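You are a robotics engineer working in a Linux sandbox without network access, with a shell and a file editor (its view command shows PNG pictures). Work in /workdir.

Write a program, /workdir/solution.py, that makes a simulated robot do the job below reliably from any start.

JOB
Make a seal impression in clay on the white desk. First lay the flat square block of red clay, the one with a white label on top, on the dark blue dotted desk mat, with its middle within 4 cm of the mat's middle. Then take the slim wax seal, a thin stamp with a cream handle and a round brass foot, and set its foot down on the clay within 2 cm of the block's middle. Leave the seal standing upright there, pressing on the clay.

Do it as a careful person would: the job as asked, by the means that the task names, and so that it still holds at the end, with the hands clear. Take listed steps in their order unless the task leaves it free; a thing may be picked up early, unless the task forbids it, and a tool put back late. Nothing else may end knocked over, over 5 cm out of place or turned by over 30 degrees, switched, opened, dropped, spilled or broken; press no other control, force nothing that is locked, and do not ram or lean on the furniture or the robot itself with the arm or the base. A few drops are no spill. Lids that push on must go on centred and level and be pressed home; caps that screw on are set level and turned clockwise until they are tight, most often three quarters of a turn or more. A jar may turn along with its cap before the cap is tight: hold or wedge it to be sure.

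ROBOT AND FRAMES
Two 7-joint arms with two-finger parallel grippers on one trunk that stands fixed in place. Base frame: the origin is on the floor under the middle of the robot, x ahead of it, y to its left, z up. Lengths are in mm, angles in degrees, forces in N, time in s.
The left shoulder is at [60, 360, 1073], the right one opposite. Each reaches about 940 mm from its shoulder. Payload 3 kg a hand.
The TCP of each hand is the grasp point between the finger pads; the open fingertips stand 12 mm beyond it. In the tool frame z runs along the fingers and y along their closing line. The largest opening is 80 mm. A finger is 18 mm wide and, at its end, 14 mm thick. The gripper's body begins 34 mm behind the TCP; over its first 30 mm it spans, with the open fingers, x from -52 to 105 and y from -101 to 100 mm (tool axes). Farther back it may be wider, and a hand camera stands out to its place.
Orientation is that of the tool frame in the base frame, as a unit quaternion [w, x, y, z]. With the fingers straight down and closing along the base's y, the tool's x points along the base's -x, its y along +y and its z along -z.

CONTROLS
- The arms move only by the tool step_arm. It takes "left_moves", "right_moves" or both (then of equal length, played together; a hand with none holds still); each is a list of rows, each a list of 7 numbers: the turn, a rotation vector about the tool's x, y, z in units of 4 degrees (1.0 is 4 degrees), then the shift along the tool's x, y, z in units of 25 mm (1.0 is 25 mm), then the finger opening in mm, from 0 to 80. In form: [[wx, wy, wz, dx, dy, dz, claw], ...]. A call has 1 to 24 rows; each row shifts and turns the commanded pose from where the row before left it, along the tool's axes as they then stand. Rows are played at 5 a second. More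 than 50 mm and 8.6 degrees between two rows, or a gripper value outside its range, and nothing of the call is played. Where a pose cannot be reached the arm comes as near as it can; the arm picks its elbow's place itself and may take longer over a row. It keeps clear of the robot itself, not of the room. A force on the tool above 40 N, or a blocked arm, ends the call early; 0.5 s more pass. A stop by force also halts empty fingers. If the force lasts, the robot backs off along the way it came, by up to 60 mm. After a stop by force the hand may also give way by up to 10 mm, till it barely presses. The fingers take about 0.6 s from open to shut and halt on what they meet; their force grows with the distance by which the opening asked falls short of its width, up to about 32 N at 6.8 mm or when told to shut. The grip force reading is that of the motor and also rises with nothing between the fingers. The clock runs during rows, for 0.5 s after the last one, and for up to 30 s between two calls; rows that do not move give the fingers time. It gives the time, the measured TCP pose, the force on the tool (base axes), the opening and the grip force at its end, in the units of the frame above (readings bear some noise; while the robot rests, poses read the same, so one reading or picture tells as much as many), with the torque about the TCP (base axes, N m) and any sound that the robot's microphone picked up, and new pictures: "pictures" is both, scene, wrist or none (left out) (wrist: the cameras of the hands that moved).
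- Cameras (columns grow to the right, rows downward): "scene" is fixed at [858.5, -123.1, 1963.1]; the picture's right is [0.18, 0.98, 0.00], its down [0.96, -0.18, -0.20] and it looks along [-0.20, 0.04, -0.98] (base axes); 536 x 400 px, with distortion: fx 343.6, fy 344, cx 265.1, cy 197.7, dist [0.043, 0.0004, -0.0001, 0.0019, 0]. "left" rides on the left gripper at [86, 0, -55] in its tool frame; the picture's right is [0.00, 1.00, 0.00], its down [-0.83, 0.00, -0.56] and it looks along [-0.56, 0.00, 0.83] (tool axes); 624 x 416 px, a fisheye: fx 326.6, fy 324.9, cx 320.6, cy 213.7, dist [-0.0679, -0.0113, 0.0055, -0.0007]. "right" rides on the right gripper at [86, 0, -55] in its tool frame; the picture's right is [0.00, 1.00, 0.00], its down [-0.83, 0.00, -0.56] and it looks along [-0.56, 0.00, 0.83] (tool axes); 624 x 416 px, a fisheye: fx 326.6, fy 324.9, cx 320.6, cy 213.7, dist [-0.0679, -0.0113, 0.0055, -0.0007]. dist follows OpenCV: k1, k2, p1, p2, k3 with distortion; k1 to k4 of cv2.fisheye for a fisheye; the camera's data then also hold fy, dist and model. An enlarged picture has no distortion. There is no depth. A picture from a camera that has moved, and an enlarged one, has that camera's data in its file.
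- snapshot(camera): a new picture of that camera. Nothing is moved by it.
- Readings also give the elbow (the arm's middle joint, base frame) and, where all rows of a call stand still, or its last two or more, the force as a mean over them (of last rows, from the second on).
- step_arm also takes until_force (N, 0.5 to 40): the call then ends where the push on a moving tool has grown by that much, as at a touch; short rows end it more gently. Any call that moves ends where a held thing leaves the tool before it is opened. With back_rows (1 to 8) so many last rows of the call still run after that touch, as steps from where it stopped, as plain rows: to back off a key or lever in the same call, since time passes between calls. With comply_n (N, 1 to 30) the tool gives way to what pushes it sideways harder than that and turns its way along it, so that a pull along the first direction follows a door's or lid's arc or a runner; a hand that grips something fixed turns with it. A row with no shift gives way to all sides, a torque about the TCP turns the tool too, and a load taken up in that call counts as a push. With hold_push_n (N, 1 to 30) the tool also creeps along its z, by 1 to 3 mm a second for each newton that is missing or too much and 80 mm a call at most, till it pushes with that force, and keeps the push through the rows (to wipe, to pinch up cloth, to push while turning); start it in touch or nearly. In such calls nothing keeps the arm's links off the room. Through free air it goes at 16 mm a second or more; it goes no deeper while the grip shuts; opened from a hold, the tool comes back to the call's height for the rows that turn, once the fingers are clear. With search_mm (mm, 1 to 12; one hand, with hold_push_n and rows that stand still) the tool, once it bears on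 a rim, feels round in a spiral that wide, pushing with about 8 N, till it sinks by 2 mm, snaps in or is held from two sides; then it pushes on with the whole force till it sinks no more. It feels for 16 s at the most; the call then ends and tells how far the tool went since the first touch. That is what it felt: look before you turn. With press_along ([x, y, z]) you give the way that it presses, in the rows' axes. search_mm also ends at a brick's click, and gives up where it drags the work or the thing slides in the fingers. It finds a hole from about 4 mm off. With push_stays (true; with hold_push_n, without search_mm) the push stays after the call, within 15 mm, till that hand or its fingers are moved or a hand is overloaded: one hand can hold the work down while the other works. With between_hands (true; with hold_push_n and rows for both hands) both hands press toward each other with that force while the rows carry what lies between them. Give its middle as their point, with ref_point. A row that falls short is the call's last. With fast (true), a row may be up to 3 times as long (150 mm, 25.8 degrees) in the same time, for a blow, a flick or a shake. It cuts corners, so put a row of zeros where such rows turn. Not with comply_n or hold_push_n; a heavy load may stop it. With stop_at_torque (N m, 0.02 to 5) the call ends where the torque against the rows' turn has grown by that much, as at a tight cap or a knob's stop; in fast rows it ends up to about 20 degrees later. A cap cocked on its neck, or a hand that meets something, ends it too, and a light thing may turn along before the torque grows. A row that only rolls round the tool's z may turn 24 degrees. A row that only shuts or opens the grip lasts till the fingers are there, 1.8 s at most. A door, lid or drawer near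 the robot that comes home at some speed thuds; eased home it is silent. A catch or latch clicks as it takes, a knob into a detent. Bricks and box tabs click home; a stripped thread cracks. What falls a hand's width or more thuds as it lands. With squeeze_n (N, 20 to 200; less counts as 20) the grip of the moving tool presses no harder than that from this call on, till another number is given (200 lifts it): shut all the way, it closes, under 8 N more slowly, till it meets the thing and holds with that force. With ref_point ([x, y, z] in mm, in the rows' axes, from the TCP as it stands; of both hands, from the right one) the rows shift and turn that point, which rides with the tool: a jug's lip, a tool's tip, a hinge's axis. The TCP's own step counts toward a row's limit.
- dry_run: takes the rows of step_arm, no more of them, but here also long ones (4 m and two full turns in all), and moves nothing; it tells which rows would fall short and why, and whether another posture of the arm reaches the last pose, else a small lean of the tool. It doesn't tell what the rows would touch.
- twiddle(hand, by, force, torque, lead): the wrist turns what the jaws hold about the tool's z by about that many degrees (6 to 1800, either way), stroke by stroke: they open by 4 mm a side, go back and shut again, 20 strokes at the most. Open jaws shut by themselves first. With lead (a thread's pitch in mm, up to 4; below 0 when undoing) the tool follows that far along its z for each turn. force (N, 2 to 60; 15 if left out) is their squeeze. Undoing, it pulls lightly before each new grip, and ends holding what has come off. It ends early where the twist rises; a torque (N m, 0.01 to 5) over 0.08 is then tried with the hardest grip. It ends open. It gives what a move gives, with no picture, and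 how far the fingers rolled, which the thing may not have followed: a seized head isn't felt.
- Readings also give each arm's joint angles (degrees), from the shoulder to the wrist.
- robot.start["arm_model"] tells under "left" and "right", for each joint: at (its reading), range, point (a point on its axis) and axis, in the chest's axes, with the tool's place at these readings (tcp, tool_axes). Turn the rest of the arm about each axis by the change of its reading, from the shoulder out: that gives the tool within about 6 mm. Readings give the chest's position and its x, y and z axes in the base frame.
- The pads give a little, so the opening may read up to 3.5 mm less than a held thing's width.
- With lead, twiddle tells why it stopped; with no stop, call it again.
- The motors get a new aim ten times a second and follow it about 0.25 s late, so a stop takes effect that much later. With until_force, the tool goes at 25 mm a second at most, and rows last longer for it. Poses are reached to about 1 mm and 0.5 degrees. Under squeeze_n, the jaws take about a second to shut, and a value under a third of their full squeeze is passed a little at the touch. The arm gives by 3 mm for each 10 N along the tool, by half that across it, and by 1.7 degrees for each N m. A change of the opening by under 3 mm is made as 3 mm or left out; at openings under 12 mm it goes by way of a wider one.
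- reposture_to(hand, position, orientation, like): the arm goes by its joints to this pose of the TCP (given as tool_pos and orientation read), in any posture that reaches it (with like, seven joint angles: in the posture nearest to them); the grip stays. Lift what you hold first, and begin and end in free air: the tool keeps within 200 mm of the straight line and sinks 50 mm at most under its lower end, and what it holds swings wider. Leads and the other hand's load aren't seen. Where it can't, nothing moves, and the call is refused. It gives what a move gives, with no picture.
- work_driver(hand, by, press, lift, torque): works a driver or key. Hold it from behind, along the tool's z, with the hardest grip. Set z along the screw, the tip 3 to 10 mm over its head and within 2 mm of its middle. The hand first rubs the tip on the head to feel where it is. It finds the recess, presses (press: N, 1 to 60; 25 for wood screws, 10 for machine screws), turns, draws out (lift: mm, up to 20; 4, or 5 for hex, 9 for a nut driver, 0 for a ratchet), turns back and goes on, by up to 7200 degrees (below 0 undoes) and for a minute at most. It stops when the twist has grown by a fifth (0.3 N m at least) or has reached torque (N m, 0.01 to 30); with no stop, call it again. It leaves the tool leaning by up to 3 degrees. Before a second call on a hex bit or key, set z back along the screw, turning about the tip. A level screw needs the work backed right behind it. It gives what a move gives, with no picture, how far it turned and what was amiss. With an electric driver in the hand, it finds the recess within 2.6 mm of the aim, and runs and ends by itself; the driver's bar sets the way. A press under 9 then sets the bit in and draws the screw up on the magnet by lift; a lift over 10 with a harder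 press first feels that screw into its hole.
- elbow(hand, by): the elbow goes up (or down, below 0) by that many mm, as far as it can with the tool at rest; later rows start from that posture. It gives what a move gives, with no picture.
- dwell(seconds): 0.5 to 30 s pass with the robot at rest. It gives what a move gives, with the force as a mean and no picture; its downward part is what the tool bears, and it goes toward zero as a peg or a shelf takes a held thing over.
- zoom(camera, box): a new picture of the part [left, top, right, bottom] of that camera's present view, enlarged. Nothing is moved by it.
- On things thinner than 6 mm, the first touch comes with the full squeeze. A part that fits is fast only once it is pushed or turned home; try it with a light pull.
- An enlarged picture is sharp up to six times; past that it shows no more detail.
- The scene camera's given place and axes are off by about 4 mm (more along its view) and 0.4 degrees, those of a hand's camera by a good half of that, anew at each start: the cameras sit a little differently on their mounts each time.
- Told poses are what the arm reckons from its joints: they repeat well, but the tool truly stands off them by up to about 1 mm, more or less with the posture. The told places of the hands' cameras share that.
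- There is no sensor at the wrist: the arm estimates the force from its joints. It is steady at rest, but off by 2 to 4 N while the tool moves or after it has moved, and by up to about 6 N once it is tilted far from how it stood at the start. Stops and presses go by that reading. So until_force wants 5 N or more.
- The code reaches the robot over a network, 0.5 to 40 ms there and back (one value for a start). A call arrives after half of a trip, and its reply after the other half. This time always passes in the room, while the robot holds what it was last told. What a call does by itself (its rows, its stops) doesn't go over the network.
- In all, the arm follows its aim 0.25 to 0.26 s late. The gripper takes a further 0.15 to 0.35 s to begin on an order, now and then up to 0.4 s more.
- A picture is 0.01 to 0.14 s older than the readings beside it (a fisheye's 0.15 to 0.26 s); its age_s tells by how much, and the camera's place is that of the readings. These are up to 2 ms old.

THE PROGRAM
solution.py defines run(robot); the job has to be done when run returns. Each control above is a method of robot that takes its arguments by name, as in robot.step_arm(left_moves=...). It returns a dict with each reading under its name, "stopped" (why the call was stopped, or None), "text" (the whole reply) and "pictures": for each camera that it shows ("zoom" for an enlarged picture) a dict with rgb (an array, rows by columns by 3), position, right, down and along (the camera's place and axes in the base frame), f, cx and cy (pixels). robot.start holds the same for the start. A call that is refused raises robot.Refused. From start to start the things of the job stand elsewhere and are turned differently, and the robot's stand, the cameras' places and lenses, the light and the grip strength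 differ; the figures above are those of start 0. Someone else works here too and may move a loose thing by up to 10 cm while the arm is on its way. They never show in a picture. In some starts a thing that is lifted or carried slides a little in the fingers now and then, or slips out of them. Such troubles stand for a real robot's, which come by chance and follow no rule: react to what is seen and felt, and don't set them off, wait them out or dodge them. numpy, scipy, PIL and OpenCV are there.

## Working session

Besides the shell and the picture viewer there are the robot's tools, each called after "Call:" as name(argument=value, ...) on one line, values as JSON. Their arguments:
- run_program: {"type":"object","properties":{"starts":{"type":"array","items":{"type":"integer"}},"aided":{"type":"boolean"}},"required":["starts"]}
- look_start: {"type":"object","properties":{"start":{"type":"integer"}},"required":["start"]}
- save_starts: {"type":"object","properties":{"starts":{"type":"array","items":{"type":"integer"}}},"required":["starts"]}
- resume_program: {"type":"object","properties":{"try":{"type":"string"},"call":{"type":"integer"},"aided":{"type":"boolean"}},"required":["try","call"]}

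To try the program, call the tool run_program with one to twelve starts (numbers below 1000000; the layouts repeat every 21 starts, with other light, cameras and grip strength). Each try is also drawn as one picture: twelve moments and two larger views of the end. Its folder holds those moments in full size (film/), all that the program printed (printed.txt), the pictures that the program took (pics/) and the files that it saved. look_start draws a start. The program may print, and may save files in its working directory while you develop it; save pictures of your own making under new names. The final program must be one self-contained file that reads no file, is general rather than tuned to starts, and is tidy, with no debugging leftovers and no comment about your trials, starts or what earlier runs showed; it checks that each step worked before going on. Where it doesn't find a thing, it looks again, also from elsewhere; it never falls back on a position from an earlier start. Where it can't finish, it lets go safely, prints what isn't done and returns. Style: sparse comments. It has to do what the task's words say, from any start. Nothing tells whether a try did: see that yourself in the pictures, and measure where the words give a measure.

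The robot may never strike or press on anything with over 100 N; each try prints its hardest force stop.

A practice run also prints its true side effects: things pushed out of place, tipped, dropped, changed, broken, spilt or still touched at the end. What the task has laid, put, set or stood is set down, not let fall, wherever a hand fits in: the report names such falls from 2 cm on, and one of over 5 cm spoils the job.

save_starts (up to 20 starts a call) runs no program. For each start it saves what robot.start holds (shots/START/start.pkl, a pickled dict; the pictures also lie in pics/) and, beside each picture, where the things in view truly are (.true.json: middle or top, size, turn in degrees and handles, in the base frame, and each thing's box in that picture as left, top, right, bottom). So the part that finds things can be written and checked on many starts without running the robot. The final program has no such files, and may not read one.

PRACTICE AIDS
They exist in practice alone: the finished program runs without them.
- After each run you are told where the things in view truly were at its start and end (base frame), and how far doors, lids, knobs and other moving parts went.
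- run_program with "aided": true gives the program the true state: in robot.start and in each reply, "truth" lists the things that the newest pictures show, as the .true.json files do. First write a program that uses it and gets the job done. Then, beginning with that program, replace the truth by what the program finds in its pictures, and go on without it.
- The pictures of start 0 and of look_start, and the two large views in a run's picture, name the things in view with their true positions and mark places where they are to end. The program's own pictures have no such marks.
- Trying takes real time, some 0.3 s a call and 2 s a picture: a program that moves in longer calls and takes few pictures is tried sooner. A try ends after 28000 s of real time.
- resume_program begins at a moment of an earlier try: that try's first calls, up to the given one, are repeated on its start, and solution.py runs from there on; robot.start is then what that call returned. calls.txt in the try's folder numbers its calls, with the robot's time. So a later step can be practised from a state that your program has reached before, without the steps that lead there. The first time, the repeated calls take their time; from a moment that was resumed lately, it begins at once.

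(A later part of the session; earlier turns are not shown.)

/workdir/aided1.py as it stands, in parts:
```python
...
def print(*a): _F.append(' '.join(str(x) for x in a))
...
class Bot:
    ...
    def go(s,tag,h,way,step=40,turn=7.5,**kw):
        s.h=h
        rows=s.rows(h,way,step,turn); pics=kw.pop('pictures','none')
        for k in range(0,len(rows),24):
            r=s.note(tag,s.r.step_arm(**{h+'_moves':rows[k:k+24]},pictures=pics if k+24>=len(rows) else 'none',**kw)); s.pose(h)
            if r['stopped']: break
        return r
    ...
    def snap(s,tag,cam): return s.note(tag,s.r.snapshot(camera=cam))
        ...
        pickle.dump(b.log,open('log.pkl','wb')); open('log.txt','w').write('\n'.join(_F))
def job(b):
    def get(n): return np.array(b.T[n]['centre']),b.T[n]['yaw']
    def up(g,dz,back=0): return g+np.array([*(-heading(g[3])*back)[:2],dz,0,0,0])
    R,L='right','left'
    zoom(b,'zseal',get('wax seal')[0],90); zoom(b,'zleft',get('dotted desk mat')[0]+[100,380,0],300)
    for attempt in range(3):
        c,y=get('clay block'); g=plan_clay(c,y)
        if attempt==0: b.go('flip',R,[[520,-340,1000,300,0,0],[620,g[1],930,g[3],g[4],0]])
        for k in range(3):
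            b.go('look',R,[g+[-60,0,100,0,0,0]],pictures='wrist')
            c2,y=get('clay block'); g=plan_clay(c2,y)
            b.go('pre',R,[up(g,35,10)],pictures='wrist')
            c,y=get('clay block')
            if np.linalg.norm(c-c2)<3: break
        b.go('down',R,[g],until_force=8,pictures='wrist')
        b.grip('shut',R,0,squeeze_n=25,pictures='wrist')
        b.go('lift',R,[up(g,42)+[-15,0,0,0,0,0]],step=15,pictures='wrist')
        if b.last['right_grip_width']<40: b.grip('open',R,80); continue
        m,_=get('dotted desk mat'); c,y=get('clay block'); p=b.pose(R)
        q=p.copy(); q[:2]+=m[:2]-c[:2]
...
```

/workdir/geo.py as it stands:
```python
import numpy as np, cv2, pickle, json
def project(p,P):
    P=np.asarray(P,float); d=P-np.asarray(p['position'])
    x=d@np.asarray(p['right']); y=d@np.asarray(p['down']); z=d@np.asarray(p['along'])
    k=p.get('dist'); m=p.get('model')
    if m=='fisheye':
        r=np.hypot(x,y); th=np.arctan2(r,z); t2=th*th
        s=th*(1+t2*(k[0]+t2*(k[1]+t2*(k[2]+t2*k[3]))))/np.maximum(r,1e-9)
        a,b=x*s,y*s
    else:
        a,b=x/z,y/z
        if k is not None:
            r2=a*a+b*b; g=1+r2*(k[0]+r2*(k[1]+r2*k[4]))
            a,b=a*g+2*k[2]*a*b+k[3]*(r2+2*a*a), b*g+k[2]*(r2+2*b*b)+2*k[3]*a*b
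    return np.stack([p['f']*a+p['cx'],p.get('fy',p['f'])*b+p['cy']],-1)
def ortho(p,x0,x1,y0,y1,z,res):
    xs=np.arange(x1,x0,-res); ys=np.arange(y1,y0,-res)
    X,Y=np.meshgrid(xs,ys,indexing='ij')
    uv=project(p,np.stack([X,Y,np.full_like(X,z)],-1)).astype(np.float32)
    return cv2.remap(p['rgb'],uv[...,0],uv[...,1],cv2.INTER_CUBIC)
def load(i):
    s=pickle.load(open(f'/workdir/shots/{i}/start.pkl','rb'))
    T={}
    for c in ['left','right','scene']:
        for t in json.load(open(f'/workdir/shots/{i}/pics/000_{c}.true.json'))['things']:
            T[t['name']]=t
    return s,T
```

Call:
run_program(starts=[2,3,4,5,6,7,8,9,10,11,12,13], aided=true)

```text
start 2: the program ran to its end; ended at 48 s after 27 calls; force stops 0; side effects: none; picture: runs/005_start2/film.png
truly, at the start (base frame, mm): clay block middle [871.0, -398.0, 758.0], turned 11.0 degrees; dotted desk mat middle [633.0, -125.0, 751.0], turned 180.0 degrees; wax seal middle [548.0, 210.0, 790.0], turned -148.0 degrees; note pad middle [620.0, -510.0, 774.0], turned 171.0 degrees; order pad middle [640.0, -518.0, 766.0], turned -176.0 degrees; spiral sketchbook middle [635.0, -520.0, 756.0], turned 177.0 degrees
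truly, at the end (base frame, mm): clay block middle [633.0, -124.0, 761.0], turned 11.0 degrees; dotted desk mat middle [633.0, -125.0, 751.0], turned -180.0 degrees; wax seal middle [632.0, -123.0, 809.0], turned -179.0 degrees; note pad middle [620.0, -510.0, 774.0], turned 171.0 degrees; order pad middle [640.0, -518.0, 766.0], turned -176.0 degrees; spiral sketchbook middle [635.0, -520.0, 756.0], turned 177.0 degrees; spiral diary middle [630.0, -750.0, 775.0], turned 176.0 degrees; fineliner middle [639.0, -755.0, 791.0], turned -177.0 degrees; pen case lid middle [640.0, -769.0, 805.0], turned to -0.0 degrees (shut 0.0, open 110.0); card folder middle [640.0, -750.0, 758.0], turned -178.0 degrees; fineliner middle [640.0, -770.0, 791.0], turned -177.0 degrees; pen case middle [640.0, -770.0, 793.0], turned -177.0 degrees
truly, parts that move: pen case lid turns from 0 (shut) to 110 (open) degrees: -0 at the start, -0 to -0 on the way, -0 at the end; stapler arm turns from 0 (shut) to 6 (open) degrees: -0 at the start, -0 to -0 on the way, -0 at the end; clip case lid turns from 0 (shut) to 110 (open) degrees: -0 at the start, -0 to -0 on the way, -0 at the end

start 3: the program ran to its end; ended at 50 s after 27 calls; force stops 0; side effects: none; picture: runs/005_start3/film.png
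truly, at the start (base frame, mm): clay block middle [926.0, -372.0, 758.0], turned 99.0 degrees; dotted desk mat middle [633.0, -75.0, 751.0], turned 180.0 degrees; wax seal middle [762.0, 349.0, 790.0], turned 102.0 degrees; note pad middle [620.0, -460.0, 774.0], turned 171.0 degrees; order pad middle [640.0, -468.0, 766.0], turned -176.0 degrees; spiral sketchbook middle [635.0, -470.0, 756.0], turned 177.0 degrees; spiral diary middle [630.0, -700.0, 775.0], turned 176.0 degrees; fineliner middle [639.0, -705.0, 791.0], turned -177.0 degrees; pen case lid middle [640.0, -719.0, 805.0], turned to -0.0 degrees (shut 0.0, open 110.0); card folder middle [640.0, -700.0, 758.0], turned -178.0 degrees; fineliner middle [640.0, -720.0, 791.0], turned -177.0 degrees; pen case middle [640.0, -720.0, 793.0], turned -177.0 degrees; fineliner middle [641.0, -735.0, 791.0], turned -177.0 degrees
truly, at the end (base frame, mm): clay block middle [633.0, -76.0, 761.0], turned 99.0 degrees; dotted desk mat middle [633.0, -75.0, 751.0], turned -180.0 degrees; wax seal middle [638.0, -79.0, 809.0], turned 70.0 degrees; note pad middle [620.0, -460.0, 774.0], turned 171.0 degrees; order pad middle [640.0, -468.0, 766.0], turned -176.0 degrees; spiral sketchbook middle [635.0, -470.0, 756.0], turned 177.0 degrees; spiral diary middle [630.0, -700.0, 775.0], turned 176.0 degrees; fineliner middle [639.0, -705.0, 791.0], turned -177.0 degrees; pen case lid middle [640.0, -719.0, 805.0], turned to -0.0 degrees (shut 0.0, open 110.0); card folder middle [640.0, -700.0, 758.0], turned -178.0 degrees; fineliner middle [640.0, -720.0, 791.0], turned -177.0 degrees; pen case middle [640.0, -720.0, 793.0], turned -177.0 degrees; fineliner middle [641.0, -735.0, 791.0], turned -177.0 degrees
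truly, parts that move: pen case lid turns from 0 (shut) to 110 (open) degrees: -0 at the start, -0 to -0 on the way, -0 at the end; desk lamp power button slides from 0 (shut) to 2 (open) mm: -0 at the start, -0 to -0 on the way, -0 at the end; stapler arm turns from 0 (shut) to 6 (open) degrees: -0 at the start, -0 to -0 on the way, -0 at the end; clip case lid turns from 0 (shut) to 110 (open) degrees: -0 at the start, -0 to -0 on the way, -0 at the end

start 4: the program ran to its end; ended at 68 s after 36 calls; force stops 0; side effects: clay block was let fall 3 cm into its place; picture: runs/005_start4/film.png
truly, at the start (base frame, mm): clay block middle [834.0, -368.0, 758.0], turned 119.0 degrees; dotted desk mat middle [633.0, -75.0, 751.0], turned 180.0 degrees; wax seal middle [542.0, 354.0, 790.0], turned -12.0 degrees; painted stone middle [185.0, -922.0, 769.0], turned -180.0 degrees; sliding window middle [496.0, -986.0, 1087.0], slid to 0.0 (shut 0.0, open 450.0); pen case lid middle [640.0, -719.0, 805.0], turned to -0.0 degrees (shut 0.0, open 110.0); fineliner middle [639.0, -705.0, 791.0], turned -177.0 degrees; spiral diary middle [630.0, -700.0, 775.0], turned 176.0 degrees; fineliner middle [640.0, -720.0, 791.0], turned -177.0 degrees; pen case middle [640.0, -720.0, 793.0], turned -177.0 degrees; fineliner middle [641.0, -735.0, 791.0], turned -177.0 degrees; card folder middle [640.0, -700.0, 758.0], turned -178.0 degrees; market leaflet middle [-40.0, -862.0, 883.0], its own corners [[20.0, -832.0, 797.0], [-100.0, -832.0, 797.0], [-100.0, -869.0, 976.0], [20.0, -869.0, 976.0]], 21% lying open; note pad middle [620.0, -460.0, 774.0], turned 171.0 degrees
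truly, at the end (base frame, mm): clay block middle [817.0, -373.0, 758.0], turned 113.0 degrees; dotted desk mat middle [633.0, -75.0, 751.0], turned -180.0 degrees; wax seal middle [740.0, -169.0, 793.0], turned -34.0 degrees; note pad middle [621.0, -460.0, 774.0], turned 171.0 degrees; order pad middle [641.0, -467.0, 766.0], turned -176.0 degrees; spiral sketchbook middle [635.0, -470.0, 756.0], turned 177.0 degrees; spiral diary middle [630.0, -700.0, 775.0], turned 176.0 degrees; fineliner middle [639.0, -705.0, 791.0], turned -177.0 degrees; pen case lid middle [640.0, -719.0, 805.0], turned to -0.0 degrees (shut 0.0, open 110.0); card folder middle [640.0, -700.0, 758.0], turned -178.0 degrees; fineliner middle [640.0, -720.0, 791.0], turned -177.0 degrees; pen case middle [640.0, -720.0, 793.0], turned -177.0 degrees; fineliner middle [641.0, -735.0, 791.0], turned -177.0 degrees
truly, parts that move: sliding window slides from 0 (shut) to 450 (open) mm: 0 at the start, 0 to 0 on the way, 0 at the end; pen case lid turns from 0 (shut) to 110 (open) degrees: -0 at the start, -0 to -0 on the way, -0 at the end; stapler arm turns from 0 (shut) to 6 (open) degrees: -0 at the start, -0 to -0 on the way, -0 at the end; desk lamp power button slides from 0 (shut) to 2 (open) mm: -0 at the start, -0 to -0 on the way, -0 at the end; clip case lid turns from 0 (shut) to 110 (open) degrees: -0 at the start, -0 to -0 on the way, -0 at the end

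start 5: the program ran to its end; ended at 48 s after 27 calls; force stops 0; side effects: none; picture: runs/005_start5/film.png
truly, at the start (base frame, mm): clay block middle [923.0, -395.0, 758.0], turned -85.0 degrees; dotted desk mat middle [633.0, -125.0, 751.0], turned 180.0 degrees; wax seal middle [583.0, 262.0, 790.0], turned -9.0 degrees; painted stone middle [185.0, -972.0, 769.0], turned 180.0 degrees; pen case lid middle [640.0, -770.0, 805.0], turned to -0.0 degrees (shut 0.0, open 110.0); spiral diary middle [630.0, -750.0, 775.0], turned 176.0 degrees; fineliner middle [639.0, -755.0, 791.0], turned -177.0 degrees; fineliner middle [640.0, -770.0, 791.0], turned -177.0 degrees; pen case middle [640.0, -770.0, 793.0], turned -177.0 degrees; fineliner middle [640.0, -785.0, 791.0], turned -177.0 degrees; card folder middle [640.0, -750.0, 758.0], turned -178.0 degrees; sliding window middle [496.0, -1037.0, 1087.0], slid to 0.0 (shut 0.0, open 450.0); note pad middle [620.0, -510.0, 774.0], turned 171.0 degrees; spiral sketchbook middle [635.0, -520.0, 756.0], turned 177.0 degrees; order pad middle [640.0, -518.0, 766.0], turned -176.0 degrees
truly, at the end (base frame, mm): clay block middle [633.0, -125.0, 761.0], turned -85.0 degrees; dotted desk mat middle [633.0, -125.0, 751.0], turned 180.0 degrees; wax seal middle [633.0, -126.0, 809.0], turned -39.0 degrees; note pad middle [620.0, -510.0, 774.0], turned 171.0 degrees; order pad middle [640.0, -518.0, 766.0], turned -176.0 degrees; spiral sketchbook middle [635.0, -520.0, 756.0], turned 177.0 degrees; spiral diary middle [630.0, -750.0, 775.0], turned 176.0 degrees; fineliner middle [639.0, -755.0, 791.0], turned -177.0 degrees; pen case lid middle [640.0, -770.0, 805.0], turned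 to -0.0 degrees (shut 0.0, open 110.0); card folder middle [640.0, -750.0, 758.0], turned -178.0 degrees; fineliner middle [640.0, -770.0, 791.0], turned -177.0 degrees; pen case middle [640.0, -770.0, 793.0], turned -177.0 degrees
truly, parts that move: pen case lid turns from 0 (shut) to 110 (open) degrees: -0 at the start, -0 to -0 on the way, -0 at the end; sliding window slides from 0 (shut) to 450 (open) mm: 0 at the start, 0 to 0 on the way, 0 at the end; stapler arm turns from 0 (shut) to 6 (open) degrees: -0 at the start, -0 to -0 on the way, -0 at the end; clip case lid turns from 0 (shut) to 110 (open) degrees: -0 at the start, -0 to -0 on the way, -0 at the end

start 6: the program ran to its end; ended at 48 s after 26 calls; force stops 0; side effects: none; picture: runs/005_start6/film.png
truly, at the start (base frame, mm): clay block middle [898.0, -382.0, 758.0], turned -48.0 degrees; dotted desk mat middle [633.0, -125.0, 751.0], turned 180.0 degrees; wax seal middle [537.0, 265.0, 790.0], turned -20.0 degrees; note pad middle [620.0, -510.0, 774.0], turned 171.0 degrees; order pad middle [640.0, -518.0, 766.0], turned -176.0 degrees; spiral sketchbook middle [635.0, -520.0, 756.0], turned 177.0 degrees; staple box middle [870.0, -120.0, 794.0], turned 180.0 degrees; binder clip middle [933.0, 61.0, 756.0], turned -157.0 degrees; binder clip middle [935.0, 31.0, 756.0], turned 158.0 degrees; binder clip middle [938.0, 1.0, 756.0], turned 174.0 degrees
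truly, at the end (base frame, mm): clay block middle [634.0, -123.0, 761.0], turned -48.0 degrees; dotted desk mat middle [633.0, -125.0, 751.0], turned 180.0 degrees; wax seal middle [634.0, -122.0, 809.0], turned -49.0 degrees; note pad middle [620.0, -510.0, 774.0], turned 171.0 degrees; order pad middle [640.0, -518.0, 766.0], turned -176.0 degrees; spiral sketchbook middle [635.0, -520.0, 756.0], turned 177.0 degrees; spiral diary middle [630.0, -750.0, 775.0], turned 176.0 degrees; fineliner middle [639.0, -755.0, 791.0], turned -177.0 degrees; pen case lid middle [640.0, -769.0, 805.0], turned to -0.0 degrees (shut 0.0, open 110.0); card folder middle [640.0, -750.0, 758.0], turned -178.0 degrees; fineliner middle [640.0, -770.0, 791.0], turned -177.0 degrees; pen case middle [640.0, -770.0, 793.0], turned -177.0 degrees
truly, parts that move: pen case lid turns from 0 (shut) to 110 (open) degrees: -0 at the start, -0 to -0 on the way, -0 at the end; stapler arm turns from 0 (shut) to 6 (open) degrees: -0 at the start, -0 to -0 on the way, -0 at the end; clip case lid turns from 0 (shut) to 110 (open) degrees: -0 at the start, -0 to -0 on the way, -0 at the end

start 7: the program ran to its end; ended at 46 s after 28 calls; force stops 0; side effects: none; picture: runs/005_start7/film.png
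truly, at the start (base frame, mm): clay block middle [885.0, -343.0, 758.0], turned -48.0 degrees; dotted desk mat middle [633.0, -75.0, 751.0], turned 180.0 degrees; wax seal middle [529.0, 292.0, 790.0], turned -24.0 degrees; note pad middle [620.0, -460.0, 774.0], turned 171.0 degrees; order pad middle [640.0, -468.0, 766.0], turned -176.0 degrees; spiral sketchbook middle [635.0, -470.0, 756.0], turned 177.0 degrees; staple box middle [870.0, -70.0, 794.0], turned 180.0 degrees; stapler arm middle [933.0, -16.0, 792.0], turned to -0.0 degrees (shut 0.0, open 6.0); binder clip middle [933.0, 110.0, 756.0], turned -158.0 degrees; binder clip middle [935.0, 80.0, 756.0], turned 158.0 degrees; binder clip middle [938.0, 50.0, 756.0], turned 174.0 degrees; clip case lid middle [980.0, 85.0, 771.0], turned to -0.0 degrees (shut 0.0, open 110.0); stapler middle [940.0, -15.0, 765.0], turned -84.0 degrees; binder clip middle [977.0, 114.0, 756.0], turned -175.0 degrees; clear organiser middle [950.0, -100.0, 817.0], turned 180.0 degrees; binder clip middle [980.0, 84.0, 756.0], turned -176.0 degrees
truly, at the end (base frame, mm): clay block middle [633.0, -74.0, 761.0], turned -47.0 degrees; dotted desk mat middle [633.0, -75.0, 751.0], turned 180.0 degrees; wax seal middle [633.0, -74.0, 809.0], turned -53.0 degrees; note pad middle [620.0, -460.0, 774.0], turned 171.0 degrees; order pad middle [640.0, -468.0, 766.0], turned -176.0 degrees; spiral sketchbook middle [635.0, -470.0, 756.0], turned 177.0 degrees; spiral diary middle [630.0, -700.0, 775.0], turned 176.0 degrees; fineliner middle [639.0, -705.0, 791.0], turned -177.0 degrees; pen case lid middle [640.0, -720.0, 805.0], turned to -0.0 degrees (shut 0.0, open 110.0); card folder middle [640.0, -700.0, 758.0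], turned -178.0 degrees; fineliner middle [640.0, -720.0, 791.0], turned -177.0 degrees; pen case middle [640.0, -720.0, 793.0], turned -177.0 degrees; fineliner middle [640.0, -735.0, 791.0], turned -177.0 degrees
truly, parts that move: stapler arm turns from 0 (shut) to 6 (open) degrees: -0 at the start, -0 to -0 on the way, -0 at the end; clip case lid turns from 0 (shut) to 110 (open) degrees: -0 at the start, -0 to -0 on the way, -0 at the end; desk lamp power button slides from 0 (shut) to 2 (open) mm: -0 at the start, -0 to -0 on the way, -0 at the end; pen case lid turns from 0 (shut) to 110 (open) degrees: -0 at the start, -0 to -0 on the way, -0 at the end

start 8: the program crashed; ended at 11 s after 7 calls; force stops 0; side effects: none; picture: runs/005_start8/film.png
truly, at the start (base frame, mm): clay block middle [911.0, -455.0, 758.0], turned 114.0 degrees; dotted desk mat middle [633.0, -125.0, 751.0], turned 180.0 degrees; wax seal middle [606.0, 296.0, 790.0], turned -79.0 degrees; note pad middle [620.0, -510.0, 774.0], turned 171.0 degrees; order pad middle [640.0, -518.0, 766.0], turned -176.0 degrees; spiral sketchbook middle [635.0, -520.0, 756.0], turned 177.0 degrees
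truly, at the end (base frame, mm): clay block middle [948.0, -491.0, 758.0], turned 114.0 degrees; dotted desk mat middle [633.0, -125.0, 751.0], turned 180.0 degrees; wax seal middle [606.0, 296.0, 790.0], turned -79.0 degrees; flower pen middle [955.0, -585.0, 872.0], turned -180.0 degrees; flower pen middle [935.0, -635.0, 855.0], turned -180.0 degrees; pen holder middle [975.0, -610.0, 812.0], turned 180.0 degrees; order pad middle [640.0, -518.0, 766.0], turned -176.0 degrees; spiral sketchbook middle [635.0, -520.0, 756.0], turned 177.0 degrees; note pad middle [620.0, -510.0, 774.0], turned 171.0 degrees; sticker pack middle [950.0, -180.0, 830.0], turned 180.0 degrees; clear organiser middle [950.0, -150.0, 817.0], turned -180.0 degrees; desk lamp middle [938.0, -708.0, 946.0], turned -180.0 degrees; desk lamp power button middle [945.0, -765.0, 785.0], slid to -0.0 (shut 0.0, open 2.0); staple box middle [870.0, -120.0, 794.0], turned 180.0 degrees; envelope pack middle [974.0, -123.0, 815.0], turned -180.0 degrees; fineliner middle [639.0, -755.0, 791.0], turned -177.0 degrees
truly, parts that move: pen case lid turns from 0 (shut) to 110 (open) degrees: -0 at the start, -0 to -0 on the way, -0 at the end; desk lamp power button slides from 0 (shut) to 2 (open) mm: -0 at the start, -0 to -0 on the way, -0 at the end
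Traceback (most recent call last):
  File "solution.py", line 78, in run
    try: job(b)
         ~~~^^^
  File "solution.py", line 91, in job
    c2,y=get('clay block'); g=plan_clay(c2,y)
                              ~~~~~~~~~^^^^^^
  File "solution.py", line 75, in plan_clay
    print('plan',best and [np.round(x,1).tolist() for x in best]); return best[1]
                                                                          ~~~~^^^
TypeError: 'NoneType' object is not subscriptable

start 9: the program ran to its end; ended at 46 s after 26 calls; force stops 0; side effects: none; picture: runs/005_start9/film.png
truly, at the start (base frame, mm): clay block middle [840.0, -388.0, 758.0], turned 109.0 degrees; dotted desk mat middle [633.0, -125.0, 751.0], turned 180.0 degrees; wax seal middle [825.0, 261.0, 790.0], turned 122.0 degrees; note pad middle [620.0, -510.0, 774.0], turned 171.0 degrees; order pad middle [640.0, -518.0, 766.0], turned -176.0 degrees; spiral sketchbook middle [635.0, -520.0, 756.0], turned 177.0 degrees
truly, at the end (base frame, mm): clay block middle [633.0, -125.0, 761.0], turned 109.0 degrees; dotted desk mat middle [633.0, -125.0, 751.0], turned 180.0 degrees; wax seal middle [633.0, -125.0, 809.0], turned 90.0 degrees; note pad middle [620.0, -510.0, 774.0], turned 171.0 degrees; order pad middle [640.0, -518.0, 766.0], turned -176.0 degrees; spiral sketchbook middle [635.0, -520.0, 756.0], turned 177.0 degrees; spiral diary middle [630.0, -750.0, 775.0], turned 176.0 degrees; fineliner middle [639.0, -755.0, 791.0], turned -177.0 degrees; pen case lid middle [640.0, -770.0, 805.0], turned to -0.0 degrees (shut 0.0, open 110.0); card folder middle [640.0, -750.0, 758.0], turned -178.0 degrees; fineliner middle [640.0, -770.0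, 791.0], turned -177.0 degrees; pen case middle [640.0, -770.0, 793.0], turned -177.0 degrees
truly, parts that move: pen case lid turns from 0 (shut) to 110 (open) degrees: -0 at the start, -0 to -0 on the way, -0 at the end; stapler arm turns from 0 (shut) to 6 (open) degrees: -0 at the start, -0 to -0 on the way, -0 at the end; clip case lid turns from 0 (shut) to 110 (open) degrees: -0 at the start, -0 to -0 on the way, -0 at the end

start 10: the program ran to its end; ended at 57 s after 36 calls; force stops 0; side effects: none; picture: runs/005_start10/film.png
truly, at the start (base frame, mm): clay block middle [871.0, -409.0, 758.0], turned -127.0 degrees; dotted desk mat middle [633.0, -75.0, 751.0], turned 180.0 degrees; wax seal middle [694.0, 239.0, 790.0], turned -96.0 degrees; note pad middle [620.0, -460.0, 774.0], turned 171.0 degrees; order pad middle [640.0, -468.0, 766.0], turned -176.0 degrees; spiral sketchbook middle [635.0, -470.0, 756.0], turned 177.0 degrees; staple box middle [870.0, -70.0, 794.0], turned 180.0 degrees; fineliner middle [639.0, -705.0, 791.0], turned -177.0 degrees; spiral diary middle [630.0, -700.0, 775.0], turned 176.0 degrees; pen case lid middle [640.0, -719.0, 805.0], turned to -0.0 degrees (shut 0.0, open 110.0); fineliner middle [640.0, -720.0, 791.0], turned -177.0 degrees; pen case middle [640.0, -720.0, 793.0], turned -177.0 degrees
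truly, at the end (base frame, mm): clay block middle [861.0, -486.0, 758.0], turned -128.0 degrees; dotted desk mat middle [633.0, -75.0, 751.0], turned -180.0 degrees; wax seal middle [775.0, -113.0, 793.0], turned -113.0 degrees; note pad middle [620.0, -460.0, 774.0], turned 171.0 degrees; order pad middle [640.0, -468.0, 766.0], turned -176.0 degrees; spiral sketchbook middle [635.0, -470.0, 756.0], turned 177.0 degrees; spiral diary middle [630.0, -700.0, 775.0], turned 176.0 degrees; fineliner middle [639.0, -705.0, 791.0], turned -177.0 degrees; pen case lid middle [640.0, -719.0, 805.0], turned to -0.0 degrees (shut 0.0, open 110.0); card folder middle [640.0, -700.0, 758.0], turned -178.0 degrees; fineliner middle [640.0, -720.0, 791.0], turned -177.0 degrees; pen case middle [640.0, -720.0, 793.0], turned -177.0 degrees; fineliner middle [641.0, -735.0, 791.0], turned -177.0 degrees
truly, parts that move: pen case lid turns from 0 (shut) to 110 (open) degrees: -0 at the start, -0 to -0 on the way, -0 at the end; desk lamp power button slides from 0 (shut) to 2 (open) mm: -0 at the start, -0 to -0 on the way, -0 at the end; clip case lid turns from 0 (shut) to 110 (open) degrees: -0 at the start, -0 to -0 on the way, -0 at the end; stapler arm turns from 0 (shut) to 6 (open) degrees: -0 at the start, -0 to -0 on the way, -0 at the end

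start 11: the program ran to its end; ended at 45 s after 26 calls; force stops 0; side effects: none; picture: runs/005_start11/film.png
truly, at the start (base frame, mm): clay block middle [845.0, -284.0, 758.0], turned 28.0 degrees; dotted desk mat middle [633.0, -25.0, 751.0], turned 180.0 degrees; wax seal middle [889.0, 390.0, 790.0], turned -16.0 degrees; note pad middle [620.0, -410.0, 774.0], turned 171.0 degrees; order pad middle [640.0, -418.0, 766.0], turned -176.0 degrees; spiral sketchbook middle [635.0, -420.0, 756.0], turned 177.0 degrees; binder clip middle [933.0, 160.0, 756.0], turned -158.0 degrees
truly, at the end (base frame, mm): clay block middle [633.0, -24.0, 761.0], turned 27.0 degrees; dotted desk mat middle [633.0, -25.0, 751.0], turned 180.0 degrees; wax seal middle [632.0, -25.0, 809.0], turned -52.0 degrees; note pad middle [620.0, -410.0, 774.0], turned 171.0 degrees; order pad middle [640.0, -418.0, 766.0], turned -176.0 degrees; spiral sketchbook middle [635.0, -420.0, 756.0], turned 177.0 degrees; fineliner middle [639.0, -655.0, 791.0], turned -177.0 degrees; spiral diary middle [630.0, -650.0, 775.0], turned 176.0 degrees; pen case lid middle [640.0, -670.0, 805.0], turned to -0.0 degrees (shut 0.0, open 110.0); fineliner middle [640.0, -670.0, 791.0], turned -177.0 degrees; pen case middle [640.0, -670.0, 793.0], turned -177.0 degrees; card folder middle [640.0, -650.0, 758.0], turned -178.0 degrees; fineliner middle [641.0, -685.0, 791.0], turned -177.0 degrees
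truly, parts that move: pen case lid turns from 0 (shut) to 110 (open) degrees: -0 at the start, -0 to -0 on the way, -0 at the end; stapler arm turns from 0 (shut) to 6 (open) degrees: -0 at the start, -0 to -0 on the way, -0 at the end; clip case lid turns from 0 (shut) to 110 (open) degrees: -0 at the start, -0 to -0 on the way, -0 at the end

start 12: the program ran to its end; ended at 47 s after 28 calls; force stops 0; side effects: none; picture: runs/005_start12/film.png
truly, at the start (base frame, mm): clay block middle [859.0, -383.0, 758.0], turned -137.0 degrees; dotted desk mat middle [633.0, -75.0, 751.0], turned 180.0 degrees; wax seal middle [665.0, 304.0, 790.0], turned 7.0 degrees; note pad middle [620.0, -460.0, 774.0], turned 171.0 degrees; order pad middle [640.0, -468.0, 766.0], turned -176.0 degrees; spiral sketchbook middle [635.0, -470.0, 756.0], turned 177.0 degrees; fineliner middle [639.0, -705.0, 791.0], turned -177.0 degrees; pen case lid middle [640.0, -720.0, 805.0], turned to -0.0 degrees (shut 0.0, open 110.0); spiral diary middle [630.0, -700.0, 775.0], turned 176.0 degrees; fineliner middle [640.0, -720.0, 791.0], turned -177.0 degrees; pen case middle [640.0, -720.0, 793.0], turned -177.0 degrees; card folder middle [640.0, -700.0, 758.0], turned -178.0 degrees; fineliner middle [640.0, -735.0, 791.0], turned -177.0 degrees; flower pen middle [955.0, -535.0, 872.0], turned 180.0 degrees
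truly, at the end (base frame, mm): clay block middle [633.0, -75.0, 761.0], turned -136.0 degrees; dotted desk mat middle [633.0, -75.0, 751.0], turned 180.0 degrees; wax seal middle [633.0, -75.0, 809.0], turned -26.0 degrees; note pad middle [620.0, -460.0, 774.0], turned 171.0 degrees; order pad middle [640.0, -468.0, 766.0], turned -176.0 degrees; spiral sketchbook middle [635.0, -470.0, 756.0], turned 177.0 degrees; spiral diary middle [630.0, -700.0, 775.0], turned 176.0 degrees; fineliner middle [639.0, -705.0, 791.0], turned -177.0 degrees; pen case lid middle [640.0, -720.0, 805.0], turned to -0.0 degrees (shut 0.0, open 110.0); card folder middle [640.0, -700.0, 758.0], turned -178.0 degrees; fineliner middle [640.0, -720.0, 791.0], turned -177.0 degrees; pen case middle [640.0, -720.0, 793.0], turned -177.0 degrees; fineliner middle [640.0, -735.0, 791.0], turned -177.0 degrees
truly, parts that move: pen case lid turns from 0 (shut) to 110 (open) degrees: -0 at the start, -0 to -0 on the way, -0 at the end; desk lamp power button slides from 0 (shut) to 2 (open) mm: -0 at the start, -0 to -0 on the way, -0 at the end; stapler arm turns from 0 (shut) to 6 (open) degrees: -0 at the start, -0 to -0 on the way, -0 at the end; clip case lid turns from 0 (shut) to 110 (open) degrees: -0 at the start, -0 to -0 on the way, -0 at the end

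start 13: the program ran to its end; ended at 49 s after 28 calls; force stops 0; side effects: none; picture: runs/005_start13/film.png
truly, at the start (base frame, mm): clay block middle [907.0, -363.0, 758.0], turned 73.0 degrees; dotted desk mat middle [633.0, -25.0, 751.0], turned 180.0 degrees; wax seal middle [798.0, 401.0, 790.0], turned -142.0 degrees; sliding window middle [496.0, -937.0, 1087.0], slid to 0.0 (shut 0.0, open 450.0); painted stone middle [185.0, -872.0, 769.0], turned 180.0 degrees; pen case lid middle [640.0, -670.0, 805.0], turned to -0.0 degrees (shut 0.0, open 110.0); fineliner middle [639.0, -655.0, 791.0], turned -177.0 degrees; fineliner middle [640.0, -670.0, 791.0], turned -177.0 degrees; fineliner middle [641.0, -685.0, 791.0], turned -177.0 degrees; pen case middle [640.0, -670.0, 793.0], turned -177.0 degrees; spiral diary middle [630.0, -650.0, 775.0], turned 176.0 degrees; card folder middle [640.0, -650.0, 758.0], turned -178.0 degrees; staple box middle [870.0, -20.0, 794.0], turned 180.0 degrees; market leaflet middle [-40.0, -812.0, 883.0], its own corners [[20.0, -782.0, 797.0], [-100.0, -782.0, 797.0], [-100.0, -819.0, 976.0], [20.0, -819.0, 976.0]], 21% lying open; binder clip middle [935.0, 130.0, 756.0], turned 158.0 degrees; stapler arm middle [933.0, 34.0, 792.0], turned to -0.0 degrees (shut 0.0, open 6.0)
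truly, at the end (base frame, mm): clay block middle [632.0, -24.0, 761.0], turned 71.0 degrees; dotted desk mat middle [633.0, -25.0, 751.0], turned 180.0 degrees; wax seal middle [632.0, -24.0, 809.0], turned -179.0 degrees; note pad middle [620.0, -410.0, 774.0], turned 171.0 degrees; order pad middle [640.0, -418.0, 766.0], turned -176.0 degrees; spiral sketchbook middle [635.0, -420.0, 756.0], turned 177.0 degrees; fineliner middle [639.0, -655.0, 791.0], turned -177.0 degrees; spiral diary middle [630.0, -650.0, 775.0], turned 176.0 degrees; pen case lid middle [640.0, -670.0, 805.0], turned to -0.0 degrees (shut 0.0, open 110.0); fineliner middle [640.0, -670.0, 791.0], turned -177.0 degrees; pen case middle [640.0, -670.0, 793.0], turned -177.0 degrees; card folder middle [640.0, -650.0, 758.0], turned -178.0 degrees; fineliner middle [641.0, -685.0, 791.0], turned -177.0 degrees
truly, parts that move: sliding window slides from 0 (shut) to 450 (open) mm: 0 at the start, 0 to 0 on the way, 0 at the end; pen case lid turns from 0 (shut) to 110 (open) degrees: -0 at the start, -0 to -0 on the way, -0 at the end; stapler arm turns from 0 (shut) to 6 (open) degrees: -0 at the start, -0 to -0 on the way, -0 at the end; desk lamp power button slides from 0 (shut) to 2 (open) mm: -0 at the start, -0 to -0 on the way, -0 at the end; clip case lid turns from 0 (shut) to 110 (open) degrees: -0 at the start, -0 to -0 on the way, -0 at the end
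```

```bash
cd /workdir; cat > moves.py <<'E'
import re,sys,numpy as np
for f in sys.argv[1:]:
    print('==',f); last={}
    for l in open(f+'/log.txt'):
        m=re.match(r'(\w+) ([\d.]+) (\w+) (\[.*?\]) F (\[.*?\]) w ([\d.]+)',l)
        if not m: continue
        tcp=np.array(eval(m[4])); w=float(m[6])
        for n,key in(('clay','clay'),('wax ','seal')):
            o=re.search(n+r'(\[.*?\])y([-\d.]+)t(\d+)',l)
            if not o: continue
            c=np.array(eval(o[1])); held=w<70 and (m[3]=='right')==(key=='clay')
            cur=(c,c-tcp,held,int(o[3]))
            if key in last:
                p=last[key]
                if (not held and not p[2] and np.linalg.norm(c-p[0])>3) or (held and p[2] and (np.linalg.norm(cur[1]-p[1])>3.5 or abs(cur[3]-p[3])>1)):
                    print(' ',m[1],m[2],key,p[0],'->',c,'rel',cur[1].round(),'tilt',o[3],'w',w)
            last[key]=cur
E
python3 moves.py runs/005_start{2,3,4,5,6,7,8,9,10,11,12,13}; for s in 4 10; do echo; sed -E 's/J \[[^]]*\]//; s/wax .*//; s/stopped in row.*got/STOP/' runs/005_start$s/log.txt | cut -c1-170 | sed -n '4,22p'; done
```

```text
== runs/005_start2
  carry 18.1 clay [ 856. -397.  800.] -> [ 745. -261.  793.] rel [  0.   2. -16.] tilt 1 w 55.2
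  set 22.6 clay [ 633. -125.  793.] -> [ 633. -124.  761.] rel [ -1.   1. -12.] tilt 0 w 55.6
  slift 37.4 seal [548. 209. 790.] -> [548. 209. 819.] rel [ -0.  -1. -30.] tilt 1 w 22.0
== runs/005_start3
  slift 38.0 seal [762. 349. 790.] -> [766. 349. 819.] rel [  4.   0. -30.] tilt 8 w 21.6
  sset 44.1 seal [636. -77. 820.] -> [635. -77. 810.] rel [  2.  -2. -30.] tilt 6 w 21.6
== runs/005_start4
  carry 15.8 clay [ 818. -368.  800.] -> [ 817. -373.  758.] rel [ 29. -54. -51.] tilt 0 w 35.5
  carry 18.7 clay [ 817. -373.  758.] -> [ 817. -373.  758.] rel [ 184. -298.  -51.] tilt 0 w 0.0
  lift 29.5 clay [ 817. -373.  758.] -> [ 817. -373.  758.] rel [ 15.  -0. -51.] tilt 0 w 0.0
  lift 39.5 clay [ 817. -373.  758.] -> [ 817. -373.  758.] rel [ 15.   0. -51.] tilt 0 w 0.0
  slift 55.2 seal [542. 355. 790.] -> [543. 353. 817.] rel [  2.  -0. -32.] tilt 5 w 22.3
== runs/005_start5
== runs/005_start6
== runs/005_start7
  pre 7.8 clay [ 885. -343.  758.] -> [ 836. -369.  758.] rel [-42. -34. -45.] tilt 0 w 80.0
== runs/005_start8
  pre 10.2 clay [ 911. -455.  758.] -> [ 948. -491.  758.] rel [ 47. -35. -44.] tilt 0 w 79.9
== runs/005_start9
== runs/005_start10
  pre 9.7 clay [ 871. -409.  758.] -> [ 861. -486.  758.] rel [ -2. -83. -44.] tilt 0 w 79.9
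  lift 16.1 clay [ 861. -486.  758.] -> [ 861. -486.  758.] rel [ 16.  -0. -50.] tilt 0 w 0.0
  lift 24.4 clay [ 861. -486.  758.] -> [ 861. -486.  758.] rel [ 15.   0. -51.] tilt 0 w 0.0
  lift 32.8 clay [ 861. -486.  758.] -> [ 861. -486.  758.] rel [ 15.   0. -50.] tilt 0 w 0.0
== runs/005_start11
== runs/005_start12
  pre 7.7 clay [ 859. -383.  758.] -> [ 838. -440.  758.] rel [-14. -64. -44.] tilt 0 w 80.1
  look 8.9 clay [ 838. -440.  758.] -> [ 828. -466.  758.] rel [  29.  -84. -109.] tilt 0 w 80.1
== runs/005_start13
  pre 8.2 clay [ 907. -363.  758.] -> [ 845. -372.  758.] rel [-52. -11. -44.] tilt 0 w 80.0
  look 9.5 clay [ 845. -372.  758.] -> [ 827. -374.  758.] rel [ -20.  -11. -110.] tilt 0 w 80.0

plan [3.0, [834.0, -368.0, 767.5, 299.0, 22.0, 0.0], 0, 0, 663.9, -109.6]
flip 5.4 right [619.3, -368.7, 929.8] F [0.4, 3.4, 2.5] w 80.0 0.1  None clay[834.0, -368.0, 758.0]y119.0t0 
look 7.6 right [774.3, -367.2, 867.7] F [-0.7, 1.3, 1.6] w 80.0 0.1  None clay[834.0, -368.0, 758.0]y119.0t0 
plan [3.0, [834.0, -368.0, 767.5, 299.0, 22.0, 0.0], 0, 0, 663.9, -109.6]
pre 8.9 right [828.6, -358.6, 802.4] F [-0.7, 0.4, 1.2] w 80.0 0.0  None clay[834.0, -368.0, 758.0]y119.0t0 
down 10.9 right [834.2, -368.4, 767.3] F [-1.2, 1.8, 1.0] w 80.0 0.2  None clay[834.0, -368.0, 758.0]y119.0t0 
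shut 13.5 right [834.0, -368.5, 767.3] F [-0.3, 2.4, 1.8] w 55.6 20.5  None clay[834.0, -368.0, 758.0]y119.0t0 
lift 14.7 right [818.5, -368.0, 809.0] F [2.5, 0.5, 1.7] w 55.6 20.2  None clay[818.0, -368.0, 800.0]y119.0t1 
carry 15.8 right [788.1, -319.3, 809.2] F [-0.3, 2.0, 2.2] w 35.5 0.0  stopped in row 3 (right hand): the held thing left the tool; the commanded pose is now the measured
carry 18.7 right [633.4, -74.8, 809.3] F [0.5, -1.1, 1.3] w 0.0 26.1  None clay[817.0, -373.0, 758.0]y113.0t0 
open 20.2 right [633.3, -74.9, 809.2] F [0.0, 0.7, 2.0] w 79.8 0.1  None clay[817.0, -373.0, 758.0]y113.0t0 
plan [3.3, [817.0, -373.0, 767.5, 293.0, 22.0, 0.0], 0, 0, 653.3, -103.9]
look 22.6 right [757.4, -373.4, 867.3] F [-0.5, 2.7, 0.8] w 79.8 0.0  None clay[817.0, -373.0, 758.0]y113.0t0 
plan [3.3, [817.0, -373.0, 767.5, 293.0, 22.0, 0.0], 0, 0, 653.3, -103.9]
pre 23.9 right [813.0, -363.0, 802.7] F [-0.3, 0.9, 1.9] w 79.8 0.1  None clay[817.0, -373.0, 758.0]y113.0t0 
down 25.5 right [815.3, -368.4, 784.7] F [1.5, 0.0, 3.6] w 79.8 0.0  STOP clay[817.0, -373.0, 758.0]y113.0t0 
shut 28.6 right [815.1, -368.5, 784.6] F [2.4, 0.4, 2.4] w 0.0 26.0  None clay[817.0, -373.0, 758.0]y113.0t0 
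lift 29.5 right [801.9, -372.7, 809.3] F [-0.1, 2.8, -1.4] w 0.0 26.6  None clay[817.0, -373.0, 758.0]y113.0t0 
open 31.3 right [801.7, -372.8, 809.2] F [-0.7, 3.0, -0.7] w 79.6 0.1  None clay[817.0, -373.0, 758.0]y113.0t0 

plan [1.7, [871.0, -409.0, 767.5, 323.0, 22.0, 0.0], 0, 0, 679.5, -138.8]
flip 5.7 right [620.5, -408.8, 930.7] F [-0.5, 0.1, 0.3] w 79.9 0.1  None clay[871.0, -409.0, 758.0]y-127.0t0 
look 7.5 right [810.9, -409.7, 866.9] F [-1.5, 0.1, 0.7] w 79.9 0.1  None clay[871.0, -409.0, 758.0]y-127.0t0 
plan [1.7, [871.0, -409.0, 767.5, 323.0, 22.0, 0.0], 0, 0, 679.5, -138.8]
pre 9.7 right [863.3, -403.1, 801.9] F [-1.7, 0.6, 0.4] w 79.9 0.0  None clay[861.0, -486.0, 758.0]y-128.0t0 
look 10.8 right [810.5, -409.0, 867.0] F [-0.8, 0.3, 0.3] w 79.9 0.1  None clay[861.0, -486.0, 758.0]y-128.0t0 
plan [1.5, [861.0, -486.0, 767.5, 322.0, 22.0, 0.0], 0, 0, 675.4, -144.0]
pre 12.2 right [853.1, -480.1, 803.0] F [-0.5, 2.3, 0.1] w 79.9 0.1  None clay[861.0, -486.0, 758.0]y-128.0t0 
down 13.7 right [857.1, -482.2, 792.9] F [-1.2, 1.3, 2.9] w 79.9 0.1  STOP clay[861.0, -486.0, 758.0]y-128.0t0 
shut 15.2 right [856.1, -482.1, 793.0] F [1.0, 0.5, 3.4] w 0.0 16.0  None clay[861.0, -486.0, 758.0]y-128.0t0 
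lift 16.1 right [845.2, -485.5, 808.5] F [1.3, 0.9, -1.3] w 0.0 15.8  None clay[861.0, -486.0, 758.0]y-128.0t0 
open 17.7 right [845.3, -485.6, 808.3] F [1.3, 0.7, -1.4] w 79.7 0.0  None clay[861.0, -486.0, 758.0]y-128.0t0 
plan [1.5, [861.0, -486.0, 767.5, 322.0, 22.0, 0.0], 0, 0, 675.4, -144.0]
look 18.9 right [801.4, -486.0, 868.0] F [-0.6, 1.2, 0.0] w 79.7 0.1  None clay[861.0, -486.0, 758.0]y-128.0t0 
plan [1.5, [861.0, -486.0, 767.5, 322.0, 22.0, 0.0], 0, 0, 675.4, -144.0]
pre 20.1 right [853.4, -480.7, 802.0] F [-1.1, 0.5, 2.0] w 79.7 0.0  None clay[861.0, -486.0, 758.0]y-128.0t0 
down 21.5 right [856.4, -482.5, 792.5] F [-0.1, 0.7, 2.6] w 79.7 0.2  STOP clay[861.0, -486.0, 758.0]y-128.0t0 
shut 23.5 right [855.7, -481.8, 792.7] F [0.4, 0.3, 3.3] w 0.0 16.8  None clay[861.0, -486.0, 758.0]y-128.0t0 
lift 24.4 right [845.7, -486.1, 808.6] F [0.2, 1.2, 0.6] w 0.0 16.6  None clay[861.0, -486.0, 758.0]y-128.0t0 
```

```bash
cd /workdir; python3 - <<'E'
from geo import *
import glob
from scipy.spatial.transform import Rotation as Rot
for i in range(0,40,3):
    s,T=load(i); o=[]
    for h in('left','right'):
        p=s['pictures'][h]; q=s[h+'_orientation']; R=Rot.from_quat([*q[1:],q[0]]).as_matrix()
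        o.append((((p['position']-s[h+'_tool_pos'])@R).round().tolist(),(p['along']@R).round(2).tolist(),p['f'],p['rgb'].shape[:2],p.get('model')))
    print(i,o)
A={}
for f in glob.glob('runs/005*/log.pkl'):
    L=pickle.load(open(f,'rb')); m=[t for t in L[0][1]['truth'] if t['name']=='dotted desk mat'][0]['centre']
    for tag,r,_ in L:
        for t in r.get('truth',[]):
            if 'size' in t and t['name'] not in('clay block','wax seal','binder clip','fineliner'): A[t['name'],round((t['centre'][1]-m[1])/30)]=((np.array(t['centre'])-[m[0],m[1],0]).tolist(),t['size'],t['yaw'])
for k,v in sorted(A.items()): print(k[0],v)
E
```

```text
0 [([85.0, -0.0, -56.0], [-0.56, -0.0, 0.83], 326.6, (416, 624), 'fisheye'), ([87.0, 0.0, -54.0], [-0.56, 0.0, 0.83], 326.6, (416, 624), 'fisheye')]
3 [([86.0, -0.0, -55.0], [-0.56, -0.0, 0.83], 326.6, (416, 624), 'fisheye'), ([86.0, 0.0, -54.0], [-0.56, 0.0, 0.83], 326.6, (416, 624), 'fisheye')]
6 [([86.0, -1.0, -55.0], [-0.56, -0.0, 0.83], 326.6, (416, 624), 'fisheye'), ([86.0, 0.0, -54.0], [-0.56, -0.0, 0.83], 326.6, (416, 624), 'fisheye')]
9 [([86.0, -0.0, -55.0], [-0.56, -0.0, 0.83], 326.6, (416, 624), 'fisheye'), ([86.0, 1.0, -54.0], [-0.56, -0.0, 0.83], 326.6, (416, 624), 'fisheye')]
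12 [([85.0, -1.0, -56.0], [-0.56, 0.0, 0.83], 326.6, (416, 624), 'fisheye'), ([86.0, 0.0, -54.0], [-0.56, -0.0, 0.83], 326.6, (416, 624), 'fisheye')]
15 [([86.0, -1.0, -56.0], [-0.56, 0.0, 0.83], 326.6, (416, 624), 'fisheye'), ([86.0, 1.0, -54.0], [-0.56, 0.0, 0.83], 326.6, (416, 624), 'fisheye')]
18 [([85.0, 0.0, -56.0], [-0.56, -0.0, 0.83], 326.6, (416, 624), 'fisheye'), ([86.0, -0.0, -54.0], [-0.56, -0.0, 0.83], 326.6, (416, 624), 'fisheye')]
21 [([86.0, 0.0, -56.0], [-0.56, 0.0, 0.83], 326.6, (416, 624), 'fisheye'), ([86.0, -0.0, -55.0], [-0.56, 0.0, 0.83], 326.6, (416, 624), 'fisheye')]
24 [([86.0, -0.0, -56.0], [-0.56, 0.0, 0.83], 326.6, (416, 624), 'fisheye'), ([85.0, 0.0, -54.0], [-0.56, 0.0, 0.83], 326.6, (416, 624), 'fisheye')]
27 [([85.0, -1.0, -56.0], [-0.56, 0.0, 0.83], 326.6, (416, 624), 'fisheye'), ([86.0, -0.0, -54.0], [-0.56, 0.0, 0.83], 326.6, (416, 624), 'fisheye')]
30 [([86.0, -1.0, -56.0], [-0.56, -0.0, 0.83], 326.6, (416, 624), 'fisheye'), ([86.0, 0.0, -54.0], [-0.56, 0.0, 0.83], 326.6, (416, 624), 'fisheye')]
33 [([85.0, -0.0, -56.0], [-0.56, 0.0, 0.83], 326.6, (416, 624), 'fisheye'), ([86.0, 1.0, -54.0], [-0.56, 0.0, 0.83], 326.6, (416, 624), 'fisheye')]
36 [([86.0, 0.0, -56.0], [-0.56, 0.0, 0.83], 326.6, (416, 624), 'fisheye'), ([85.0, -0.0, -54.0], [-0.56, 0.0, 0.83], 326.6, (416, 624), 'fisheye')]
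39 [([85.0, 1.0, -56.0], [-0.56, 0.0, 0.83], 326.6, (416, 624), 'fisheye'), ([86.0, -1.0, -54.0], [-0.56, 0.0, 0.83], 326.6, (416, 624), 'fisheye')]
card folder ([7.0, -625.0, 758.0], [270.0, 200.0, 16.0], -178.0)
clear organiser ([317.0, -25.0, 817.0], [210.0, 100.0, 135.0], -180.0)
clip case ([347.0, 160.0, 759.0], [150.0, 110.0, 19.0], -175.0)
desk lamp ([305.0, -583.0, 946.0], [190.0, 300.0, 393.0], -180.0)
dotted desk mat ([0.0, 0.0, 751.0], [294.0, 584.0, 3.0], -180.0)
envelope pack ([341.0, 2.0, 815.0], [148.0, 32.0, 122.0], -180.0)
felt coaster ([209.0, -700.0, 758.0], [100.0, 100.0, 16.0], -180.0)
flower pen ([304.0, -510.0, 855.0], [44.0, 44.0, 202.0], -179.0)
flower pen ([323.0, -460.0, 872.0], [44.0, 44.0, 237.0], -179.0)
gel pen ([359.0, -525.0, 829.0], [12.0, 12.0, 150.0], -179.0)
leather purse ([-253.0, 35.0, 556.0], [290.0, 90.0, 160.0], 90.0)
note pad ([-13.0, -385.0, 774.0], [200.0, 130.0, 8.0], 171.0)
order pad ([7.0, -393.0, 766.0], [270.0, 190.0, 8.0], -176.0)
painted stone ([-448.0, -847.0, 769.0], [70.0, 46.0, 57.0], 180.0)
pen case ([7.0, -645.0, 793.0], [200.0, 60.0, 19.0], -177.0)
pen holder ([344.0, -485.0, 812.0], [156.0, 156.0, 125.0], -179.0)
spiral diary ([-3.0, -625.0, 775.0], [210.0, 140.0, 18.0], 176.0)
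spiral sketchbook ([2.0, -395.0, 756.0], [280.0, 190.0, 12.0], 177.0)
staple box ([237.0, 5.0, 794.0], [34.0, 22.0, 80.0], 180.0)
stapler ([307.0, 60.0, 765.0], [34.0, 156.0, 30.0], -84.0)
sticker pack ([317.0, -55.0, 830.0], [80.0, 20.0, 152.0], 180.0)
velvet chair ([-165.0, 35.0, 445.0], [505.0, 616.0, 890.0], 90.0)
```

```bash
cd /workdir; python3 - <<'E'
s=open('aided1.py').read()
s=s[:s.index('def job(b)')]+'''def job(b):
    R,L='right','left'
    b.go('a',R,[[520,-330,1000,270,0,0],[560,-170,960,270,0,0],[560,-170,960,270,-50,0]])
    b.go('b',L,[[560,120,1000,180,0,0],[560,120,950,180,0,0]])
    b.snap('side',R)
    b.go('b',L,[[560,140,950,90,0,0]])
    b.snap('front',R)
    b.go('b',L,[[560,140,950,0,0,0]])
    b.snap('side2',R)
    b.go('b',L,[[560,140,950,270,0,0]])
    b.snap('back',R)
'''
open('solution.py','w').write(s)
E
```

```text
(no output)
```

Call:
run_program(starts=[2], aided=true)

```text
start 2: the program ran to its end; ended at 22 s after 11 calls; force stops 0; side effects: none; picture: runs/006_start2/film.png
truly, at the start (base frame, mm): clay block middle [871.0, -398.0, 758.0], turned 11.0 degrees; dotted desk mat middle [633.0, -125.0, 751.0], turned 180.0 degrees; wax seal middle [548.0, 210.0, 790.0], turned -148.0 degrees; note pad middle [620.0, -510.0, 774.0], turned 171.0 degrees; order pad middle [640.0, -518.0, 766.0], turned -176.0 degrees; spiral sketchbook middle [635.0, -520.0, 756.0], turned 177.0 degrees
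truly, at the end (base frame, mm): clay block middle [871.0, -398.0, 758.0], turned 11.0 degrees; dotted desk mat middle [633.0, -125.0, 751.0], turned 180.0 degrees; wax seal middle [548.0, 210.0, 790.0], turned -148.0 degrees; staple box middle [870.0, -120.0, 794.0], turned 180.0 degrees; note pad middle [620.0, -510.0, 774.0], turned 171.0 degrees; order pad middle [640.0, -518.0, 766.0], turned -176.0 degrees; sticker pack middle [950.0, -180.0, 830.0], turned 180.0 degrees; spiral sketchbook middle [635.0, -520.0, 756.0], turned 177.0 degrees; clear organiser middle [950.0, -150.0, 817.0], turned -180.0 degrees; stapler arm middle [933.0, -66.0, 792.0], turned to -0.0 degrees (shut 0.0, open 6.0); binder clip middle [933.0, 61.0, 756.0], turned -157.0 degrees; binder clip middle [935.0, 31.0, 756.0], turned 158.0 degrees; envelope pack middle [974.0, -123.0, 815.0], turned -180.0 degrees; binder clip middle [938.0, 1.0, 756.0], turned 174.0 degrees
truly, parts that move: stapler arm turns from 0 (shut) to 6 (open) degrees: -0 at the start, -0 to -0 on the way, -0 at the end
```

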